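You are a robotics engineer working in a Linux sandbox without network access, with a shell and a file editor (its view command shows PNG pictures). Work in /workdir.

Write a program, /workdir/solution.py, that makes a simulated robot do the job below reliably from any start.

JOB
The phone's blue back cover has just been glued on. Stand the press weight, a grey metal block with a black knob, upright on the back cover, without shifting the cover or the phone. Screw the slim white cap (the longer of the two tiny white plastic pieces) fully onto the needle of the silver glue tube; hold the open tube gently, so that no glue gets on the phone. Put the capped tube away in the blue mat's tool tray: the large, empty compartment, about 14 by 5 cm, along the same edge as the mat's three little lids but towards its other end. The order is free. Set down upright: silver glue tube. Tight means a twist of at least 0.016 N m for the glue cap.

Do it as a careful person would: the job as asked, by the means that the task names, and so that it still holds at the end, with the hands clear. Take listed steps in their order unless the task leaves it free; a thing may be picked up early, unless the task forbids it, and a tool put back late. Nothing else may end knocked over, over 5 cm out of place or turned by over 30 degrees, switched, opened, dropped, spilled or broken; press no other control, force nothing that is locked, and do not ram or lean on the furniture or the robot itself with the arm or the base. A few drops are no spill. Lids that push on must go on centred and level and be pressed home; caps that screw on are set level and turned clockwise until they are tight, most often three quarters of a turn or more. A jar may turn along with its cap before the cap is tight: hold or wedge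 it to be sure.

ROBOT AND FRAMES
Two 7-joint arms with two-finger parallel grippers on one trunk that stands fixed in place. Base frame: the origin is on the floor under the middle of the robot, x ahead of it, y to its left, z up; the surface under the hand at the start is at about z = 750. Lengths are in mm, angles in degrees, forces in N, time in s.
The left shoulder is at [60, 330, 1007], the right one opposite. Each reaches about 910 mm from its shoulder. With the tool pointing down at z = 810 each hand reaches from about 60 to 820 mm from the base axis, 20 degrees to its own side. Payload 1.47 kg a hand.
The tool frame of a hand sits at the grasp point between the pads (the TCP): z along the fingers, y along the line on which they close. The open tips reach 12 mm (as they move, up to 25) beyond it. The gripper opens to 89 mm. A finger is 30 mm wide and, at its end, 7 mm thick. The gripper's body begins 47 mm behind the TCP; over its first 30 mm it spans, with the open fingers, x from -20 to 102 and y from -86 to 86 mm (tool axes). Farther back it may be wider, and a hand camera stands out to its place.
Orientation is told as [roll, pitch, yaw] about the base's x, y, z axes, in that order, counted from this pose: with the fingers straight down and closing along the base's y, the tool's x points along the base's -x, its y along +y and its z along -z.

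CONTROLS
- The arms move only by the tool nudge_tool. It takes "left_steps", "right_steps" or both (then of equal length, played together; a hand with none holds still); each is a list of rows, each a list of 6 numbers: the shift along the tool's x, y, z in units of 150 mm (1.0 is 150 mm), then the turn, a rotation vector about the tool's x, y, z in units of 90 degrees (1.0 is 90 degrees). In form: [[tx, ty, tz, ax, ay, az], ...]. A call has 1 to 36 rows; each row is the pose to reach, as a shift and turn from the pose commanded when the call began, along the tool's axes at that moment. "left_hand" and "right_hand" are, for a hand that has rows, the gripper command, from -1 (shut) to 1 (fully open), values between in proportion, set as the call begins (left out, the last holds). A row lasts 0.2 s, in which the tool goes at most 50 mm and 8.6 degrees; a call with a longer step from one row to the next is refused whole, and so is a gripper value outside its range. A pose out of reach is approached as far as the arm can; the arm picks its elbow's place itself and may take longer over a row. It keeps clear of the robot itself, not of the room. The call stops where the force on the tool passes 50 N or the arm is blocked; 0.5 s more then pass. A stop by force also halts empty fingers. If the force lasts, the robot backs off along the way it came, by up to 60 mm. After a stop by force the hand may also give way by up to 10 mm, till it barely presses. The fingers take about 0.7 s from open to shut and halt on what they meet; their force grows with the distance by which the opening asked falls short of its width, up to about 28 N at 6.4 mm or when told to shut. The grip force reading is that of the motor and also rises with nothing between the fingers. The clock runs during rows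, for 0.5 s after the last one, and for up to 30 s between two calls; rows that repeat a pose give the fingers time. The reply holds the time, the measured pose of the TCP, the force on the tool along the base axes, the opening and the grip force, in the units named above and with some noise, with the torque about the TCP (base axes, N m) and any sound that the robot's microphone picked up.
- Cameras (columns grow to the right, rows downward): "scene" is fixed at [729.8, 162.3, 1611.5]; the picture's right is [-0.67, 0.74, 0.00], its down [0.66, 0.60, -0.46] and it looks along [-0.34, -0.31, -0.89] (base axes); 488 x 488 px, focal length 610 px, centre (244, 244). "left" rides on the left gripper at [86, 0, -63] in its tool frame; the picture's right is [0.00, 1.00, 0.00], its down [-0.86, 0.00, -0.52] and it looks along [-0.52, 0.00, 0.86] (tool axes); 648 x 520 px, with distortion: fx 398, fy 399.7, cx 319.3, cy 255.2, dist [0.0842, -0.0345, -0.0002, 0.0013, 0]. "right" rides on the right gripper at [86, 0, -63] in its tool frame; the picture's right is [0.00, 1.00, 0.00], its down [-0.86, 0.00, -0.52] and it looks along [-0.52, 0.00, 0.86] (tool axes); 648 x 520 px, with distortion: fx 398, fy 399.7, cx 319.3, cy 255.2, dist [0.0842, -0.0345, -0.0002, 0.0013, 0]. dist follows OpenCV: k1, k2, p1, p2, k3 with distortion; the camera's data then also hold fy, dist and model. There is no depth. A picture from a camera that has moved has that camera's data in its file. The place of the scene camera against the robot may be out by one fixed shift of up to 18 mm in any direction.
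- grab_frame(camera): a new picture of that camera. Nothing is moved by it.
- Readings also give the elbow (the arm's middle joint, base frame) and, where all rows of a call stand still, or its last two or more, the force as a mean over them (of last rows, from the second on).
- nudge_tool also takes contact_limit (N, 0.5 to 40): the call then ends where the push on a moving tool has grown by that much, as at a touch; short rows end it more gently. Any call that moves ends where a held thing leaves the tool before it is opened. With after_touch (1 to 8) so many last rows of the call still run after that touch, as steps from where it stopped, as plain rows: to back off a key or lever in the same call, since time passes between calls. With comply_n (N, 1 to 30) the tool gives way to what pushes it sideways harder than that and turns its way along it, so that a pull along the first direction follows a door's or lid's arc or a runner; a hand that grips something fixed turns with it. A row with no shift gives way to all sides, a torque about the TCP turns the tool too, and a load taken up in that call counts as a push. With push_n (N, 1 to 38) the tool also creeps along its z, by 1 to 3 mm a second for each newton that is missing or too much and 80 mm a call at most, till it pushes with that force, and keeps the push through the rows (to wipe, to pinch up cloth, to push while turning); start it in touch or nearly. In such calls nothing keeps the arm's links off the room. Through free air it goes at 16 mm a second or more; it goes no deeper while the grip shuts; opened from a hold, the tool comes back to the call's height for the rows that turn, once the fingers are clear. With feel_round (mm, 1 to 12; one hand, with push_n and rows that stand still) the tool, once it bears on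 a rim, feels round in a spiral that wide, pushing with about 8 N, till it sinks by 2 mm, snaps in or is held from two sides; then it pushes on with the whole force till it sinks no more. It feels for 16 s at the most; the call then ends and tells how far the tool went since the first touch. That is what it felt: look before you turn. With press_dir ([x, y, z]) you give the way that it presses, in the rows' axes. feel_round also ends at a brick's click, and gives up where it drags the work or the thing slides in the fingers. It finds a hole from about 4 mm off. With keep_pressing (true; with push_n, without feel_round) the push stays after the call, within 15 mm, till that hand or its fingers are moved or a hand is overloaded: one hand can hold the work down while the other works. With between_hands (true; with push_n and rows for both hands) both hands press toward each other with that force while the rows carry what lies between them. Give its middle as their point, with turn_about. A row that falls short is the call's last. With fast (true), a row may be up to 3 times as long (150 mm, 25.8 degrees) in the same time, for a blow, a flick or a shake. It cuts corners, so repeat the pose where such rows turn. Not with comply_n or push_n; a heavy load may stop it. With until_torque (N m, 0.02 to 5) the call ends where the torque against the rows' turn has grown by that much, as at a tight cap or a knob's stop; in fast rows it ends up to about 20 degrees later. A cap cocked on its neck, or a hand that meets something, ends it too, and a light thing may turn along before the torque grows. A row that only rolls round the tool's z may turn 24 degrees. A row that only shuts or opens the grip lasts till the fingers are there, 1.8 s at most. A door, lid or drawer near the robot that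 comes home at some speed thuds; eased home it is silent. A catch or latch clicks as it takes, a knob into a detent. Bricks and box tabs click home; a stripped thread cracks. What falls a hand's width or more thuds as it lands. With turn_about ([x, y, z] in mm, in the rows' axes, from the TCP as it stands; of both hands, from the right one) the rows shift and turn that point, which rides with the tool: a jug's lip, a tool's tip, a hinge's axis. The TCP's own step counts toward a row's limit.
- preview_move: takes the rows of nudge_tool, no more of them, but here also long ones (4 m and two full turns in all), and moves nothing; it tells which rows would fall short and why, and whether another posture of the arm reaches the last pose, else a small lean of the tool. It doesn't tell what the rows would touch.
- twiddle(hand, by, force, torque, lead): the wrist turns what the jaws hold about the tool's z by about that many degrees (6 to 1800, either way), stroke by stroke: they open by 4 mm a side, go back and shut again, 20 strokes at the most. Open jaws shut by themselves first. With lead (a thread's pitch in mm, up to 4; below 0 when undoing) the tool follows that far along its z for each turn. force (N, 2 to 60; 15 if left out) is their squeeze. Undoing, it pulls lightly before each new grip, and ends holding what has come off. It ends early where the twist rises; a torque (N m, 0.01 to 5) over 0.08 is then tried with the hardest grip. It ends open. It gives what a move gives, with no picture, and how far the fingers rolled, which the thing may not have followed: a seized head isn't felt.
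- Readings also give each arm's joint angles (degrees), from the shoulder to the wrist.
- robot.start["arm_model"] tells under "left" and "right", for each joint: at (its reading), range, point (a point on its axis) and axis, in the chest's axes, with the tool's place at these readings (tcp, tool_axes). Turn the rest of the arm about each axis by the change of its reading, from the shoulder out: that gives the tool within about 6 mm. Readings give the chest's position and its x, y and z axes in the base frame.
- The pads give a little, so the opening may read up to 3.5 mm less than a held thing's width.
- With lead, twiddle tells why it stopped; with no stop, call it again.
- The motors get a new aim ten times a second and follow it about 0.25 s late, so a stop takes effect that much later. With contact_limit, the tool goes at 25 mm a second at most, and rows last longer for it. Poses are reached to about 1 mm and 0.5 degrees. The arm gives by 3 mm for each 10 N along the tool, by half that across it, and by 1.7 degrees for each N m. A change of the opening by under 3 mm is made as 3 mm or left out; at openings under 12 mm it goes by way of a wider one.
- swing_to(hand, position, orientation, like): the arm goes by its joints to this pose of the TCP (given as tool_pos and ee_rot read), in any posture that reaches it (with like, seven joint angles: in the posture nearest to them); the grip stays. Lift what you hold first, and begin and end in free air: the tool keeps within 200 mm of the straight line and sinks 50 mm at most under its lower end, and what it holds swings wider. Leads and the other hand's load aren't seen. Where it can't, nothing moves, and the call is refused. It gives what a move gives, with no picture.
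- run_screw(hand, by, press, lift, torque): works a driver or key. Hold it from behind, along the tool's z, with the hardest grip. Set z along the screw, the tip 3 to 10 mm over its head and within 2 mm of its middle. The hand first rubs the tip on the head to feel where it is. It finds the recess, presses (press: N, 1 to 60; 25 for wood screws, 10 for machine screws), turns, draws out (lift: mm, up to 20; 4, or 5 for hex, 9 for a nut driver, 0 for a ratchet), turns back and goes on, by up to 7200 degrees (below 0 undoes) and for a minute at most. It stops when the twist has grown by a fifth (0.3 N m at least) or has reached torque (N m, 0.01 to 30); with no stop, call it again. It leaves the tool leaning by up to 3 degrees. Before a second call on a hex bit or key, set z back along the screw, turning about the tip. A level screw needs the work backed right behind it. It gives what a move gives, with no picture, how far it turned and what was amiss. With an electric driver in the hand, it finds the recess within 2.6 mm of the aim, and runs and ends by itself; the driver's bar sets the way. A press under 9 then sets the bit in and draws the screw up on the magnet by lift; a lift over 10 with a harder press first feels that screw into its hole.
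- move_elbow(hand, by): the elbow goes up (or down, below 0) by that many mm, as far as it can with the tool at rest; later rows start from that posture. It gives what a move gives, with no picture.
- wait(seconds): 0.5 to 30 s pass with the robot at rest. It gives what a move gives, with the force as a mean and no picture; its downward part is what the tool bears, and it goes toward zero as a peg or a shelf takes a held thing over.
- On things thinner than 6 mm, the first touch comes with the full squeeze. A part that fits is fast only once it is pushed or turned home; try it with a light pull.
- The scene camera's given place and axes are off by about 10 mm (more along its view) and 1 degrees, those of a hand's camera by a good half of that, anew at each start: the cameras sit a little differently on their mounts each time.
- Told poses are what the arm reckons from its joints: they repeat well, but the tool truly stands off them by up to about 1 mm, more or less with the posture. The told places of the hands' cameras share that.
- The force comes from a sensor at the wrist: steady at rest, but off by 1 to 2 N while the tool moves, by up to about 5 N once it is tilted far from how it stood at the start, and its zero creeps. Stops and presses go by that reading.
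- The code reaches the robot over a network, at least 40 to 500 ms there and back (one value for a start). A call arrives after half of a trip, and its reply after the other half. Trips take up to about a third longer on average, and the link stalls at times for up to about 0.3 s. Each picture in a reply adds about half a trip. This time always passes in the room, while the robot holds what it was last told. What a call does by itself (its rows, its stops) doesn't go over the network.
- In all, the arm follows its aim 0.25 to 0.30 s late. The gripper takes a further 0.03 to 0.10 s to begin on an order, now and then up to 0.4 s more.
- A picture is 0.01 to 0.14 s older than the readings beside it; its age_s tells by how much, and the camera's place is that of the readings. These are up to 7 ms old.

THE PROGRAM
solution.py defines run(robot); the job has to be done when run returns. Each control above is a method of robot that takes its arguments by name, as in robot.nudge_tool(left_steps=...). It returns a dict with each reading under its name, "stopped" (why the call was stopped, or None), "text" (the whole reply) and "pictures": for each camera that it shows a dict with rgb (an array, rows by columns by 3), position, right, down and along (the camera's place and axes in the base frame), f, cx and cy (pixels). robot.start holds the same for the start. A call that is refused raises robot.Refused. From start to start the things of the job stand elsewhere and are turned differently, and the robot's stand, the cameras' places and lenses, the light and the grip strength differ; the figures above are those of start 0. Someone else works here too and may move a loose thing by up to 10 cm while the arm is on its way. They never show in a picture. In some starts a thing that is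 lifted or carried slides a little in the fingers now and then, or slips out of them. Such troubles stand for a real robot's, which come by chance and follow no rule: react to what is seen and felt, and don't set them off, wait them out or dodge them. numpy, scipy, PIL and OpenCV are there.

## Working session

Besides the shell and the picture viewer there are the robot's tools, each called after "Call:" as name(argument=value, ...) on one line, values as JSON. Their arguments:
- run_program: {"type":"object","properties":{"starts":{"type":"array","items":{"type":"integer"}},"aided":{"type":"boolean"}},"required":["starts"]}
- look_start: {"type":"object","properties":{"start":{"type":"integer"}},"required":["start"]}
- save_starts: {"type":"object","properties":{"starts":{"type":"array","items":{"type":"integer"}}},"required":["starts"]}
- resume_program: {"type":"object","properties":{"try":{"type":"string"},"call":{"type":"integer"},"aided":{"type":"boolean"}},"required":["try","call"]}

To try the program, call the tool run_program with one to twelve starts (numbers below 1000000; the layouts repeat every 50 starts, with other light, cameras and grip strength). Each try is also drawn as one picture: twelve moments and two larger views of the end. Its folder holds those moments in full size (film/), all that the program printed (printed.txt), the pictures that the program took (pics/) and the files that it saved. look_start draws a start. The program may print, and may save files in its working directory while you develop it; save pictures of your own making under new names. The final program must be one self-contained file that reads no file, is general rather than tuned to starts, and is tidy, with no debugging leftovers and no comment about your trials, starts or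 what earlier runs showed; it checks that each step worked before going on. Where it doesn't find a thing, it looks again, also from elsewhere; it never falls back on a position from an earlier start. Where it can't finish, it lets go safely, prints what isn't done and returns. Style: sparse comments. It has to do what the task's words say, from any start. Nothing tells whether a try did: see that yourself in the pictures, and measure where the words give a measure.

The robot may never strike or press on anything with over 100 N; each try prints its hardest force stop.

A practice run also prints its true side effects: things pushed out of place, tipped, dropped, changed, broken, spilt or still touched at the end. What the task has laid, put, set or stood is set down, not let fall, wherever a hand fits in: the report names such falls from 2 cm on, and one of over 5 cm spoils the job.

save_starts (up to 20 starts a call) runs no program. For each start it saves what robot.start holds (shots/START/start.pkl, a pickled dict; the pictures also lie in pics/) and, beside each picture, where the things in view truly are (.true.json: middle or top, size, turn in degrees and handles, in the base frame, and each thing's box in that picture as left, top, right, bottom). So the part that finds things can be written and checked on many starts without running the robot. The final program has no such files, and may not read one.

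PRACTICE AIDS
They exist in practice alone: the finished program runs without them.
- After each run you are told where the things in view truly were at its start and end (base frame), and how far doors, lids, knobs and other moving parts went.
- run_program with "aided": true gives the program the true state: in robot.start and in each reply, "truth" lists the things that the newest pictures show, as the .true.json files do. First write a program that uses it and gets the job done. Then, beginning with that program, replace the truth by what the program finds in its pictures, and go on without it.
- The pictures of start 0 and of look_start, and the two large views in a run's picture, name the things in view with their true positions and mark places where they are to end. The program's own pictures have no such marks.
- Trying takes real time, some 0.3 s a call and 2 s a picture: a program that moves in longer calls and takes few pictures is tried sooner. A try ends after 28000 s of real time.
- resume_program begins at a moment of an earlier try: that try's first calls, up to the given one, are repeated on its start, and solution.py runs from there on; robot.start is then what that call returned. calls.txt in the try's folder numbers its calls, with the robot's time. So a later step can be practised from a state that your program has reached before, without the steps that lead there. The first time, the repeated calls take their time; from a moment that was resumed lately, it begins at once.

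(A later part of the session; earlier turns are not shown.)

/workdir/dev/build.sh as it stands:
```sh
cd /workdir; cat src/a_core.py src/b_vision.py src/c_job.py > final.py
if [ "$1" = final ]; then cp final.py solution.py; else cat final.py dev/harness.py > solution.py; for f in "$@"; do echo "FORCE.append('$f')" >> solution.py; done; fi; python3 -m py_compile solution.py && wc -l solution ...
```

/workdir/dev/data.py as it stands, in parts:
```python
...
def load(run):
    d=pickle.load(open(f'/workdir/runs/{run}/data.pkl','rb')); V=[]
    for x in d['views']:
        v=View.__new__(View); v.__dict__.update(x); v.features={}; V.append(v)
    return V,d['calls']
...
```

```bash
cd /workdir && cat src/c_job.py
```

```text
# Places on the mat, from its middle: along its length towards the tray's end, and across towards the tray's edge.
TRAY = (106.0, 112.0)
WORK_SPOTS = [(140.0, across) for across in (-42.0, -20.0, 10.0, 35.0)]
PLAIN_PATCH, PLAIN_UP_TO = (-165.0, -95.0), 50.0
LOOKOUTS = [(100.0, -10.0), (-140.0, -10.0), (60.0, 240.0), (-180.0, 240.0), (290.0, 180.0)]

CAP_LEAN = 45.0
# Ways to take the lying tube: distance from its middle towards the needle, turn of the hand against it, and lean.
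STANDING_PINCH = (20, 0, -12)
SHIFTING_PINCHES = [(station, turn, lean) for lean in (5, 30) for station in (10, -8, -24) for turn in (0, 180)]
# Glue flows from the open tube under a squeeze of about 6 N.
GENTLE, FIRM = 4.6, 14.0
TIGHT_TWIST = 0.05
# The standing tube rocks over if it is let go leaning back, so it is set down leaning a little to its front.
FRONT_LEAN = 0.8
TRIES = 12


def place_on(spot, along, across):
    return spot.place + along * direction(spot.angle) + across * direction(spot.angle + 90)


def body_width(station):
    return 35.0 - 0.2 * station


def offsets(spot, point):
    return np.array([direction(spot.angle), direction(spot.angle + 90)]) @ (point - spot.place)


def inside(spot, size, point):
    return (abs(offsets(spot, point)) < size / 2).all()


class Job:
    def __init__(self, robot):
        readings = dict(robot.start)
        self.left, self.right = Hand(robot, "left", readings), Hand(robot, "right", readings)
        self.mat = self.tray = self.cover = self.tube = None
        self.misses = []
        self.turned = 0.0
        self.tight = self.weighted = self.checked = False

    @property
    def stowed(self):
        return bool(self.tube) and self.tube.name == STANDING[1] and inside(self.tray, TRAY_SIZE, self.tube.place)

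    @property
    def work_spot(self):
        """Where the tube is stood up: within both arms' reach, with room to fall over, and clear of the weight."""
        spots = (place_on(self.mat, along + 8 * self.weighted, across) for along, across in WORK_SPOTS)
        return min(spots, key=lambda spot: abs(spot[0] - 490))

    def grounded(self, point):
        for spot, size in ((self.cover, COVER_SIZE), (self.mat, MAT_SIZE)):
            if spot and inside(spot, size, point):
                return at_height(point, spot.place[2])
        return at_height(point, TABLE_Z)

    def find(self, view, names, near, reach):
        spots = [fit(view, name, at_height(near, MAT_Z), reach) for name in names]
        spot = best(s for s in spots if s.name not in LYING or not inside(self.cover, COVER_SIZE, s.place))
        for _ in range(2):
            if self.grounded(spot.place)[2] != spot.place[2]:
                spot = fit(view, spot.name, self.grounded(spot.place), 12, spot.angle)
        return trusted(spot)

    def seek(self, hand, names, first):
        """Looks over the table part by part, and checks from closer by what it finds."""
        for lookout in LOOKOUTS[first:] + LOOKOUTS[:first]:
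            with suppress(Trouble):
                point = place_on(self.mat, *lookout)
                rough = self.find(hand.look_at(point, 430), names, point, 280)
                return self.find(hand.look_at(rough.place, 280), names, rough.place, 110)
        raise Trouble(f"the {names[0].split()[-1]} is nowhere to be seen")

    def confirm(self, hand, spot, slack):
        now = trusted(fit(hand.look(), spot.name, spot.place, 2 * slack, spot.angle), 0.8)
        require(gap(now.place, spot.place) < slack, f"the {spot.name} has been moved")
        return now

    def survey(self):
        self.left.park()
        self.right.park()
        scene = View(self.right.call("grab_frame", camera="scene")["pictures"]["scene"])
        ahead = np.array([500.0, 0.0, MAT_Z])
        rough = fit(scene, "mat", ahead, 400)
        centre = rough.place if rough.score > MODELS["mat"].least else ahead
        for hand in (self.left, self.right):
            hand.calibrate(centre + [70, 0, 0])
            self.left.park()
        for shift in ([-25, 0, 0], [40, -120, 0], [40, 120, 0]):
            with suppress(Trouble):
                view = self.right.look_at(centre + shift, 430, heading=0, lean=31)
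                mat = trusted(fit(view, "mat", centre, 200))
                self.cover = trusted(fit(view, "cover", at_height(mat.place, COVER_Z), 150))
                self.mat = mat._replace(angle=tray_side(view, mat))
                self.tray = self.mat._replace(place=place_on(self.mat, *TRAY))
                return
        raise Trouble("the mat and the phone are nowhere to be seen")

    def find_tube(self):
        self.tube = self.seek(self.right, LYING + STANDING, 0)

    def obstacles(self):
        """Points all over the top of the phone, and of the weight once it stands there."""
        along, across = np.mgrid[-81:82:9, -42:43:7].reshape(2, -1, 1)
        weight = 24 * (abs(along) < 45) * (abs(across) < 30) + 28 * (np.hypot(along, across) < 15)
        return place_on(self.cover, along, across) + self.weighted * weight * UP

    def reach_tube(self):
        """Goes above the first pinch that is clear of the phone, within reach and has not failed there yet."""
        hand, tube = self.right, self.tube
        handy = abs(wrap(tube.angle - self.mat.angle - 180)) < 45 and offsets(self.mat, tube.place)[1] < PLAIN_UP_TO
        for pinch in [STANDING_PINCH] * int(handy) + SHIFTING_PINCHES:
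            station, turn, lean = pinch
            grasp = tube.place + station * direction(tube.angle) + (fingers_below(lean) + 1.5) * UP
            failed = any(old == pinch and gap(place, grasp) < 6 for old, place in self.misses)
            if not failed and clearance([(grasp, attitude(tube.angle + turn, lean))], self.obstacles()) > 2.5:
                self.misses.append((pinch, grasp))
                with suppress(Trouble):
                    hand.travel(grasp + 40 * UP, tube.angle + turn, lean, body_width(station) + 15)
                    return pinch, grasp
        self.misses.clear()
        raise Trouble("there is no way to take hold of the tube")

    def pinch_tube(self):
        """Takes the lying tube by its body; until it is sealed, only as firmly as needed."""
        hand, force = self.right, FIRM if self.tight else GENTLE
        pinch, grasp = self.reach_tube()
        seen, between = self.confirm(hand, self.tube, 14), hand.axes[:, 1]
        hand.feel(grasp + between * (between @ (seen.place - self.tube.place)), 3)
        require(hand.place[2] < grasp[2] + 7.5, "the fingers do not get down beside the tube")
        self.confirm(hand, seen, 9)
        width = body_width(pinch[0]) - force / 3.5
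        for _ in range(7):
            hand.grip(width)
            if 0.72 < hand.squeeze / force < 1.26:
                self.misses.clear()
                return pinch
            width += np.clip((hand.squeeze - force) / 3, -2, 2)
            hand.grip(width + 9)
        raise Trouble("the tube is not held with the right force")

    def way_round_phone(self, place, heading):
        """Poses that take the pinched tube up, along the mat away from the phone, and only then across."""
        start, along = at_height(self.right.place, place[2]), direction(self.mat.angle)
        corner = start + along * (along @ (place - start))
        return self.right.path((start, None, None), (corner, None, None), (place, heading, None), step=12)

    def shift_tube(self, station, turn, lean):
        """Lays the pinched tube down where there is room to stand it up."""
        hand, angle = self.right, self.mat.angle + 180
        grasp = self.work_spot + (station - TAIL_STATION) * direction(angle) + (fingers_below(lean) + 1.5) * UP
        hand.follow(self.way_round_phone(grasp + 26 * UP, angle + turn))
        hand.feel(grasp, 1.5, 2)
        hand.grip(hand.width + 18)
        self.tube = None

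    def stand_tube(self):
        """Tips the tube up about its tail, which stays just above the mat."""
        hand, tube, pinch = self.right, self.tube, self.pinch_tube()
        if pinch != STANDING_PINCH:
            return self.shift_tube(*pinch)
        tail, pinched = (hand.axes.T @ (place_on(tube, station, 0) + radius * UP - hand.place) * [1, 0, 1]
                         for station, radius in ((TAIL_STATION, TAIL_RADIUS), (pinch[0], TUBE_RADIUS)))
        heading, pivot = self.mat.angle + 180, self.work_spot + (TAIL_RADIUS + 4.5) * UP
        tilted = [attitude(heading, hand.lean + tilt) for tilt in 90.5 * ease(22)]
        poses = [(pivot - axes @ tail, axes) for axes in tilted]
        hand.follow(self.way_round_phone(poses[0][0], heading) + poses)
        self.plumb(STANDING[LYING.index(tube.name)], pinched)
        if hand.holds:
            require(hand.feel(at_height(hand.place, poses[-1][0][2] - 16), 1.0, 1.3), "the tube does not touch the mat")
        hand.grip(55, 5)
        self.tube = tube._replace(place=self.grounded(hand.place + hand.axes @ pinched))
        self.observe(STANDING)

    def plumb(self, name, pinched):
        """Corrects the lean of the tube that hangs from this point of the tool frame."""
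        hand, height = self.right, TUBE_LENGTH / 2 + STANDING_PINCH[0]
        for _ in range(4):
            tilt, angle = held_tube(hand.look(), name, hand.place + hand.axes @ pinched, height, hand.heading)
            excess = tilt - FRONT_LEAN * direction(angle + 90) @ direction(hand.heading)
            require(hand.lean + excess < 87, "the tube has turned in the fingers")
            if abs(excess) < 2:
                return hand.move(hand.place, lean=hand.lean + excess / 2)
            hand.move(hand.place + 5 * UP, lean=hand.lean + excess)

    def observe(self, names):
        """Looks at the standing tube from the side, with a plain part of the mat behind its tip."""
        heading = bearing(place_on(self.mat, *PLAIN_PATCH) - self.tube.place)
        station = self.tube.place - 95 * direction(heading) + CAP_SEAT * UP
        if np.linalg.norm(self.right.place - station) > 8:
            self.right.travel(station, heading, 75, 55)
        self.tube = self.find(self.right.look(), STANDING, self.tube.place, 25)
        require(self.tube.name in names, f"the right camera shows a {self.tube.name}")

    def fetch_cap(self):
        """Picks the cap up by its closed half; returns where its mouth is in the tool frame."""
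        def grasp():
            return cap.place - CAP_LENGTH / 2 * direction(cap.angle) + fingers_below(CAP_LEAN) * UP

        hand = self.left
        cap = self.seek(hand, ["cap"], 1)
        hand.travel(grasp() + 25 * UP, cap.angle, CAP_LEAN, 22)
        cap = self.confirm(hand, cap, 6)
        hand.move(grasp() + 4 * UP, cap.angle, step=8)
        hand.feel(grasp() - 5.5 * UP, 1.0, 0.8)
        hand.move(hand.place + 0.8 * UP)
        cap = self.confirm(hand, cap, 3)
        hand.grip(0)
        require(6 < hand.width < 11, "the cap is not between the fingers")
        mouth = cap.place + CAP_LENGTH / 2 * direction(cap.angle) + CAP_RADIUS * UP
        return hand.axes.T @ (mouth - hand.place) * [1, 0, 1]

    def lower_cap(self, mouth, heading, lean):
        """Sights needle and cap with both cameras and slides the cap on; returns True if it went over the needle."""
        hand, tip = self.left, self.tube.place + TUBE_LENGTH * UP
        hand.move(tip + 22 * UP - attitude(heading, lean) @ mouth, heading, lean, step=20)
        views = [hand.look(), self.right.look()]
        nozzle = crossing(views, [sight(view, "nozzle", self.tube.place + NOZZLE_Z * UP, 10, 90) for view in views])
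        eye, between = views[1].origin, hand.axes[:, 1]
        ray = sight(views[1], "mouth", hand.place + hand.axes @ mouth, 8, -90) - eye
        offset = eye + ray * (between @ (hand.place - eye)) / (between @ ray) - hand.place
        above = at_height(nozzle, tip[2]) + 0.5 * direction(self.tube.angle + 90) - offset
        hand.settle(above + 9 * UP)
        if not hand.feel(above - 14 * UP, 1.0, 2.5):
            hand.feel(above - 26 * UP, 1.2, 0.8)
        return hand.place[2] < above[2] - 10

    def cap_tube(self):
        hand, heading, lean = self.left, self.mat.angle - 90, CAP_LEAN - 93
        self.observe(STANDING[:1])
        mouth = self.fetch_cap()
        source = (hand.place + 35 * UP, hand.heading, CAP_LEAN)
        beside_phone = self.cover.place + 75 * direction(self.mat.angle + 90) + 55 * UP
        before_tube = self.tube.place - 70 * direction(self.mat.angle) + 155 * UP
        try:
            hand.follow(hand.path(source, (beside_phone, None, None), (before_tube, heading, lean), step=30))
            self.observe(STANDING[:1])
            require(any(self.lower_cap(mouth, heading, lean) for _ in range(3)), "the cap does not go over the needle")
        except Trouble:
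            if hand.holds:
                hand.follow(hand.path((at_height(hand.place, before_tube[2] + 20), None, None),
                                      (source[0] + 80 * UP, *source[1:]), source))
            raise
        self.turned, self.tight = 0.0, False
        hand.release_cap()
        hand.move(hand.place + 25 * direction(heading) + 45 * UP, step=15)
        hand.move(at_height(hand.place - 150 * direction(self.mat.angle), CLEAR_Z), lean=0)
        hand.park()
        self.observe(STANDING[1:])

    def check_weight(self):
        view = self.right.look_at(self.cover.place, 300)
        self.cover = trusted(fit(view, "cover", self.cover.place, 110))
        weight = fit(view, "weight", self.cover.place, 30)
        self.weighted = weight.score > MODELS["weight"].least and inside(self.cover, np.array([50, 20]), weight.place)

    def carry_path(self, hand, weight, lean):
        """A way onto the cover for the gripped weight, turning it along the cover as far as reach and the tube allow."""
        side = direction(self.cover.angle + 90)
        side *= np.sign(side @ (weight.place - self.cover.place))
        turn = wrap(self.cover.angle - weight.angle, 180)
        knob = hand.axes.T @ (weight.place + KNOB_Z * UP - hand.place)
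        tube = self.tube.place + np.arange(0, 113, 16)[:, None] * UP if self.tube and self.tube.name in STANDING else None
        for end in hand.heading + np.array([turn, turn - 180 * np.sign(turn), 0.7 * turn, 0.35 * turn, 0]):
            over = self.cover.place + (KNOB_Z + 14) * UP - attitude(end, lean) @ knob
            poses = hand.path((at_height(hand.place, over[2]), None, None), (over + 90 * side, end, lean),
                              (over, end, lean), step=20)
            if (tube is None or clearance(poses + [(over - 14 * UP, poses[-1][1])], tube) > 15) and hand.reaches(poses):
                return poses
        raise Trouble("there is no way for the weight onto the cover")

    def place_weight(self):
        self.check_weight()
        if self.weighted:
            return
        weight = self.seek(self.right, ["weight"], 2)
        hand = min((self.left, self.right), key=lambda h: gap(h.shoulder, weight.place))
        if hand is self.left:
            self.right.park()
        heading = hand.outward(weight.place)
        lean = np.clip((gap(hand.shoulder, weight.place) - 650) / 4, 15, 60)
        reach = KNOB_Z * UP - attitude(heading, lean) @ [0, 0, 15]
        hand.travel(weight.place + reach + 35 * UP, heading, lean, 50)
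        weight = self.confirm(hand, weight, 8)
        require(not hand.feel(weight.place + reach, 4), "the fingers do not get down beside the knob")
        weight = self.confirm(hand, weight, 6)
        poses = self.carry_path(hand, weight, lean)
        hand.grip(0)
        require(18 < hand.width < 28, "the knob is not between the fingers")
        hand.follow(poses)
        require(hand.feel(hand.place - 24 * UP, 2.5, 0.8), "the weight does not touch the cover")
        hand.move(hand.place - 1.5 * UP)
        hand.grip(50)
        hand.rise()
        self.left.park()
        self.check_weight()
        require(self.weighted, "the weight is not on the cover")

    def take_cap(self):
        """Sights the standing tube from two sides and grips its cap from above, with the pads along its tail."""
        hand, top = self.right, (CAP_SEAT + CAP_LENGTH) * UP
        outward = hand.outward(self.tube.place)
        heading = outward + min(135 + wrap(self.tube.angle - outward - 135, 180), 155)
        if gap(hand.place, self.tube.place) > 10:
            hand.travel(self.tube.place + top + 55 * UP, heading - 90, 0)
        else:
            hand.move(self.tube.place + top + 55 * UP, lean=0, step=15)
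            hand.grip(OPEN)
            hand.roll(hand.heading - heading + 90)
        views = [hand.look()]
        hand.roll(-90)
        views.append(hand.look())
        spots = [self.find(view, STANDING[1:], self.tube.place, 15) for view in views]
        self.tube = spots[0]._replace(place=crossing(views, [spot.place for spot in spots]))
        grasp = self.tube.place + 0.6 * direction(self.tube.angle + 90) + top + 8 * UP
        hand.move(grasp + 24 * UP, heading, 0, 24)
        require(not hand.feel(grasp, 1.0), "the fingers do not get down beside the cap")
        hand.settle(grasp, heading, 0)
        hand.grip(0)
        require(6 < hand.width < 11, "the cap is not between the fingers")

    def tighten(self):
        """Screws the cap down by half turns, pressing the tube onto the mat so that it does not turn along freely."""
        hand = self.right
        for _ in range(5):
            self.take_cap()
            end = hand.heading - (180 if self.turned + 180 < THREAD - 40 else 225)
            for _ in range(6):
                before = hand.heading
                stopped = hand.roll(before - end, 12, pause=4, push_n=7, until_torque=TIGHT_TWIST)
                self.turned += before - hand.heading
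                self.tight = bool(stopped) and self.turned > THREAD
                if self.tight or hand.heading < end + 5:
                    break
            hand.send(np.zeros((7, 6)), push_n=2)
            hand.release_cap()
            if self.tight:
                return
        raise Trouble("the cap does not get tight")

    def stow(self):
        hand, tray = self.right, self.tray
        self.take_cap()
        outward = hand.outward(tray.place)
        heading = outward + wrap(hand.heading + tray.angle - self.tube.angle - outward, 180)
        hand.move(hand.place + 18 * UP, step=8)
        hand.move(at_height(tray.place, hand.place[2]), heading, 0, step=25)
        require(hand.feel(hand.place - 26 * UP, 1.0, 0.9), "the tube does not touch the tray")
        hand.release_cap()
        self.tube = self.tube._replace(place=tray.place)

    def check(self):
        """A last look at both results, once the hand is away from them."""
        self.check_weight()
        self.tube = self.find(self.right.look_at(self.tray.place, 280), LYING + STANDING, self.tray.place, 60)
        self.checked = self.stowed and self.weighted

    def wanted(self):
        if not self.mat:
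            return [self.survey]
        state = self.tube and self.tube.name
        return [step for step, due in ((self.find_tube, not state), (self.stand_tube, state in LYING),
                                       (self.cap_tube, state == STANDING[0]),
                                       (self.tighten, state == STANDING[1] and not self.tight),
                                       (self.place_weight, not self.weighted),
                                       (self.stow, state == STANDING[1] and not self.stowed),
                                       (self.check, self.stowed and self.weighted and not self.checked)) if due]

    def attempt(self, step):
        try:
            step()
        except Trouble as trouble:
            print(f"{step.__name__}: {trouble}")
            for undo in (self.left.let_go, self.right.let_go, self.left.park):
                with suppress(Trouble):
                    undo()
            if step != self.place_weight:
                self.tube = None


def run(robot):
    job, tries = Job(robot), Counter()
    while steps := [step for step in job.wanted() if tries[step] < (2 * TRIES if step == job.find_tube else TRIES)]:
        tries[steps[0]] += 1
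        job.attempt(steps[0])
    for hand in (job.left, job.right):
        with suppress(Trouble):
            hand.park()
    for done, task in ((job.weighted, "the weight is not on the cover"), (job.tight, "the cap is not tight on the tube"),
                       (job.stowed, "the tube is not standing in the tray")):
        if not done:
            print(f"Not done: {task}.")
```

```bash
cd /workdir && ls shots/0 shots/0/pics && python3 -c "
import json,glob
f=sorted(glob.glob('shots/0/pics/*scene*.true.json'))[0]
print(json.dumps(json.load(open(f)))[:3500])
"; ls runs | tail -5; ls *.md notes* 2>/dev/null; ls dev
```

```text
shots/0:
pics
start.pkl

shots/0/pics:
000_left.json
000_left.png
000_left.true.json
000_right.json
000_right.png
000_right.true.json
000_scene.json
000_scene.png
000_scene.true.json
{"time_s": 0.0, "things": [{"name": "press weight", "centre": [718.0, -95.0, 776.0], "size": [80.0, 48.0, 52.0], "yaw": 63.0, "tilt": 0, "foot_top_z": [750.0, 802.0], "box": [89, 362, 139, 430]}, {"name": "phone back cover", "centre": [484.0, 25.0, 762.0], "size": [155.0, 72.0, 2.0], "yaw": -90.0, "tilt": 1, "foot_top_z": [760.0, 763.0], "box": [233, 287, 339, 383]}, {"name": "glue tube", "centre": [501.0, -112.0, 766.0], "size": [42.0, 27.0, 106.0], "yaw": 171.0, "tilt": 90, "foot_top_z": [753.0, 780.0], "box": [180, 253, 232, 308]}, {"name": "mat tool tray", "top": [622.0, -137.0, 753.0], "size": [136.0, 45.0], "yaw": -90.0}, {"name": "glue cap", "centre": [483.0, 139.0, 757.0], "size": [9.0, 9.0, 26.0], "yaw": -175.0, "tilt": 92, "foot_top_z": [752.0, 762.0], "box": [334, 375, 355, 391]}, {"name": "paste jar lid", "centre": [423.0, 300.0, 769.0], "size": [32.0, 32.0, 9.0], "yaw": -90.0, "tilt": 0, "foot_top_z": [764.0, 774.0], "box": [454, 416, 479, 440]}, {"name":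 "stained wipe", "centre": [458.0, 271.0, 754.0], "corners": [[494.0, 267.0, 753.0], [461.0, 304.0, 755.0], [422.0, 269.0, 754.0], [457.0, 232.0, 751.0]], "top_z": 764.0, "own_corners": [[463.0, 239.0, 750.0], [457.0, 232.0, 751.0], [450.0, 239.0, 752.0], [450.0, 248.0, 753.0]], "lies_open": 0.31, "box": [409, 414, 451, 454]}, {"name": "solder paste jar", "centre": [423.0, 300.0, 760.0], "size": [31.0, 31.0, 21.0], "yaw": -90.0, "tilt": 0, "foot_top_z": [750.0, 771.0], "box": [452, 421, 470, 442]}, {"name": "holder thumb screw", "centre": [546.0, 282.0, 772.0], "handles": [[546.0, 282.0, 772.0]], "moves": "turns", "axis": [0.0, 0.0, -1.0], "pivot": [546.0, 282.0, 770.0], "now": 0.0, "shut_open": [0.0, 360.0]}, {"name": "opened phone", "centre": [484.0, 25.0, 757.0], "size": [158.0, 75.0, 9.0], "yaw": -83.0, "tilt": 0, "foot_top_z": [753.0, 762.0], "box": [230, 289, 341, 382]}, {"name": "screwdriver swivel cap", "centre": [455.0, -286.0, 759.0], "moves": "turns", "axis": [0.99, -0.16, -0.03], "pivot": [451.0, -285.0, 759.0], "now": 0.0, "shut_open": [0.0, 360.0], "box": [150, 196, 159, 207]}, {"name": "dispensing tip", "centre": [593.0, 151.0, 756.0], "size": [8.0, 8.0, 17.0], "yaw": -144.0, "tilt": 95, "foot_top_z": [751.0, 760.0], "box": [297, 445, 310, 452]}, {"name": "holder backstop", "centre": [546.0, 282.0, 760.0], "handles": [[546.0, 282.0, 761.0]], "moves": "slides", "axis": [0.98, -0.22, 0.0], "now": 0.0, "shut_open": [0.0, 20.0]}, {"name": "metal opening pick", "centre": [585.0, 105.0, 755.0], "size": [29.0, 24.0, 1.0], "yaw": -90.0, "tilt": 8, "foot_top_z": [753.0, 757.0], "box": [271, 412, 291, 430]}, {"name": "sensor ribbon", "centre": [462.0, -18.0, 762.0], "corners": [[476.0, -16.0, 761.0], [476.0, -16.0, 761.0], [453.0, -19.0, 762.0], [462.0, -25.0, 759.0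]], "top_z": 766.0}, {"name": "precision screwdriver", "centre": [520.0, -297.0, 757.0], "size": [13.0, 13.0, 126.0], "yaw": 81.0, "tilt": 92, "foot_top_z": [749.0, 765.0], "box": [88, 201, 154, 246]}]}
062_start84
062_start86
063_start57
063_start63
063_start86
build.sh
c_job_v2.py
chk.py
data.py
e1.py
e10.py
e11.py
e12.py
e13.py
e14.py
e15.py
e2.py
e3.py
e4.py
e5.py
e6.py
e7.py
e8.py
e9.py
ed.py
ev.py
explib.py
fd.py
fing.py
fing2.py
fm.npy
g1.py
g2.py
g3.py
g4.py
g5.py
g6.py
handeye.py
harness.py
ik.py
lg.sh
lst.py
mont.py
pf.py
sh.py
slips.py
sm.py
solution_ctx4.py
src_ctx4
src_ctx5
src_ctx6
summ.py
t1.py
t2.py
t3.py
t4.py
t5.py
t6.py
t7.py
t8.py
tr.py
x1.py
x2.py
xlib.py
```

View /workdir/start0/pics/000_scene.png

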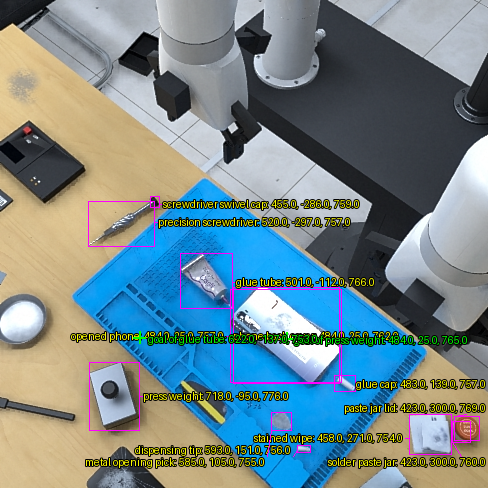

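```bash
cd /workdir && bash dev/build.sh && cat dev/harness.py | head -120 && cat dev/sm.py
```

```text
972 solution.py


import pickle,time,traceback
DEV=dict(truth={},views=[],log=open('log.txt','w'),clock=0,job=None)
KEEP=('press weight','phone back cover','glue tube','glue cap','mat tool tray')
def say(*a): print('%.0f'%DEV['clock'],*a,file=DEV['log'],flush=True)
def brief(n):
    t=DEV['truth'].get(n); return '%s y%d t%d'%([int(v) for v in t['centre']],t['yaw'],t['tilt']) if t else '-'
class Spy:
    def __init__(s,r): s.r=r; s.start=r.start; s.Refused=r.Refused; s.keep(r.start)
    def keep(s,rep):
        for t in rep.get('truth',[]): DEV['truth'][t['name']]=t
        DEV['clock']=rep.get('clock',DEV['clock'])
        for l in rep.get('text','').split('\n'):
            if any(w in l for w in('sound','heard','microphone','out of reach','fall short')): say('   !!',l[:200])
        return rep
    def __getattr__(s,n):
        def f(**k):
            try: return s.keep(getattr(s.r,n)(**k))
            except s.Refused as e: say('   REFUSED',n,str(e)[:200]); raise
        return f
def state(h): return '%s %s h%.0f l%.0f w%.1f g%.1f F%s j6 %.0f'%(h.side[0],h.place.round(1),h.heading,h.lean,h.width,h.squeeze,h.reading('ft_force'),h.reading('joint angles')[5])
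def keepview(v,**m):
    v.meta=dict(m,truth={k:dict(DEV['truth'][k]) for k in KEEP if k in DEV['truth']}); v.index=len(DEV['views']); DEV['views'].append(v); return v
_look=Hand.look
Hand.look=lambda self: keepview(_look(self),side=self.side,place=self.place,axes=self.axes,width=self.width)
_fit=fit
def fit(view,name,near,reach,*a):
    s=_fit(view,name,near,reach,*a); err=''
    key={'weight':'press weight','cover':'phone back cover','tube':'glue tube','nozzle':'glue tube','cap':'glue cap','mouth':'glue cap'}.get(name.split()[-1])
    if key in DEV['truth']: err='err %s | %s'%((s.place-DEV['truth'][key]['centre'])[:2].round(1),brief(key))
    say('     fit v%s'%getattr(view,'index','-'),name,'r%d'%reach,s.place.round(1),'a%.0f'%s.angle,'sc %.2f'%s.score,err); return s
def wrapm(cls,n,show):
    f=getattr(cls,n)
    def g(self,*a,**k):
        r=f(self,*a,**k); show(self,r,a,k); return r
    g.__name__=n; setattr(cls,n,g)
wrapm(Hand,'feel',lambda h,r,a,k: say('  feel',r,state(h)))
wrapm(Hand,'grip',lambda h,r,a,k: say('  grip %.1f'%a[0],state(h)))
wrapm(Hand,'roll',lambda h,r,a,k: k and say('  roll %.0f'%a[0],bool(r),state(h),'turned %.0f'%DEV['job'].turned))
wrapm(Hand,'release_cap',lambda h,r,a,k: None)
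wrapm(Hand,'travel',lambda h,r,a,k: say('  travel',h.side[0],h.place.round(),'h%.0f l%.0f'%(h.heading,h.lean),h.reading('joint angles').round()))
wrapm(Hand,'calibrate',lambda h,r,a,k: say('  mount',(h.mount[0]-CAMERA_PLACE).round(1)))
wrapm(Job,'reach_tube',lambda h,r,a,k: say('  PINCH',r[0]))
_held=held_tube
def held_tube(*a):
    r=_held(*a); say('  tilt',np.round(r,1),brief('glue tube')); return r
_attempt=Job.attempt
def attempt(self,step):
    DEV['job']=self; say('STEP',step.__name__); _attempt(self,step)
Job.attempt=attempt
_ti=Trouble.__init__
Trouble.__init__=lambda self,m: (_ti(self,m),say('  TROUBLE',m))[0]
FORCE=[]
_grip=Hand.grip
def grip(self,width,*a):
    if width==55 and 'front' in FORCE: FORCE.remove('front'); self.move(self.place+5*direction(self.heading+180)); say('  FORCED front')
    elif width==55 and 'back' in FORCE: FORCE.remove('back'); self.move(self.place+18*direction(self.heading),step=6); say('  FORCED back')
    return _grip(self,width,*a)
Hand.grip=grip
_move=Hand.move
RNG=np.random.default_rng()
def move(self,place,*a,**k):
    J=DEV['job']
    tag=next((f for f in FORCE[:1] if f.startswith(('drop','tip'))),None)
    if tag and J and J.tight and self.holds and self.width<12 and gap(place,J.tray.place)<1:
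        if tag=='tip':
            FORCE.remove(tag); _move(self,self.place-17*UP); self.grip(14); _move(self,self.place+30*direction(J.tube.angle+90+180*(direction(J.tube.angle+90)@direction(J.mat.angle)<0)),step=10); self.grip(40); raise Trouble('tipped')
        FORCE.remove(tag); part=float(tag[4:] or RNG.uniform(0.05,1))
        _move(self,self.place+part*(place-self.place),self.heading+part*(a[0]-self.heading),RNG.uniform(-5,5),**k); self.grip(40); say('  FORCED drop',round(part,2)); raise Trouble('forced')
    return _move(self,place,*a,**k)
Hand.move=move
_shift=Job.shift_tube
_stand=Job.stand_tube
def stand_tube(self):
    tag=next((f for f in FORCE[:1] if f.startswith('lay')),None)
    if not tag: return _stand(self)
    FORCE.remove(tag); al,ac,an=map(float,tag[3:].split('_')); h=self.right; st,turn,lean=self.pinch_tube()
    a=self.mat.angle+an; g=place_on(self.mat,al,ac)+st*direction(a)+(fingers_below(lean)+1.5)*UP; o=g+30*UP
    l2=max(lean,12)*(ac>100); g=g+(fingers_below(l2 or lean)-fingers_below(lean))*UP; w=self.work_spot+o[2]*UP-753*UP+40*direction(self.mat.angle+180)
    h.follow(h.path((at_height(h.place,o[2]),None,None),(w,None,None),(w,a+turn,None),(o,None,l2 or None),step=20)); h.feel(g,1.5,2); h.grip(h.width+10); h.rise(); say('  FORCED',tag); self.tube=None
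Job.stand_tube=stand_tube
_follow=Hand.follow
def follow(self,poses,*a):
    J=DEV['job']
    for tag,ok in (('cap',self.side=='left' and 6<self.width<11),('weight',18<self.width<28)):
        if tag in FORCE and self.holds and ok and len(poses)>10:
            FORCE.remove(tag); n=int(RNG.uniform(0.1,0.95 if tag=='cap' else 0.55)*len(poses)); _follow(self,poses[:n]); say('  FORCED',tag,state(self)); self.grip(self.width+25); raise Trouble('forced')
    return _follow(self,poses,*a)
Hand.follow=follow
_run=run
def run(robot):
    global TRIES
    TRIES+=2*len(FORCE)
    try: _run(Spy(robot))
    except Exception: say(traceback.format_exc()); raise
    finally:
        say('END',*[brief(n) for n in KEEP[:4]])
        pickle.dump(dict(views=[{k:x for k,x in v.__dict__.items() if k!='features'} for v in DEV['views']],calls=[]),open('data.pkl','wb'))
import sys,glob,re
for d in sorted(glob.glob(f'/workdir/runs/{sys.argv[1]}_start*'),key=lambda s:int(s.split('start')[-1])):
    L=open(d+'/log.txt').read().split('\n'); out=[]; step=''; z=[]
    for l in L:
        p=l.split()
        if len(p)<2: continue
        if p[1]=='STEP': step=p[2]; out.append(step[:5] if step not in('survey','check') else '')
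        elif p[1] in('TROUBLE','PINCH','REFUSED','FORCED','!!'): out.append('<%s %s>'%(p[0],' '.join(p[2:])[:60]))
        elif p[1]=='tilt': out.append('t(%s|%s)'%(re.search(r'\[\s*(\S+)',l).group(1),p[-1]))
        elif p[1]=='roll' and p[3]=='True': out.append('R%s'%p[-1])
        elif p[1]=='feel' and step=='stow' and p[2]=='True': out.append('z%s'%re.search(r'(\S+)\s*\]',l).group(1))
        elif p[1]=='fit' and step=='find_tube' and 'lying open' in l and 'r110' in l: out.append('{%s}'%l.split('| ')[-1])
        elif p[1]=='END': out.append('\n    '+l)
        elif 'Traceback' in l: out.append('CRASH')
    res=[]
    for o in out:
        k=re.sub(r'^<\d+ ','<',o)
        if o and not (o[0]=='<' and 'was refused' in o) and k not in [re.sub(r'^<\d+ ','<',r) for r in res[-3:] if r[0] in '<f']: res.append(o)
    t=' '.join(res); print(d.split('start')[-1]+':',t if len(t)<1700 else t[:1500]+' ... '+t[-170:])
```

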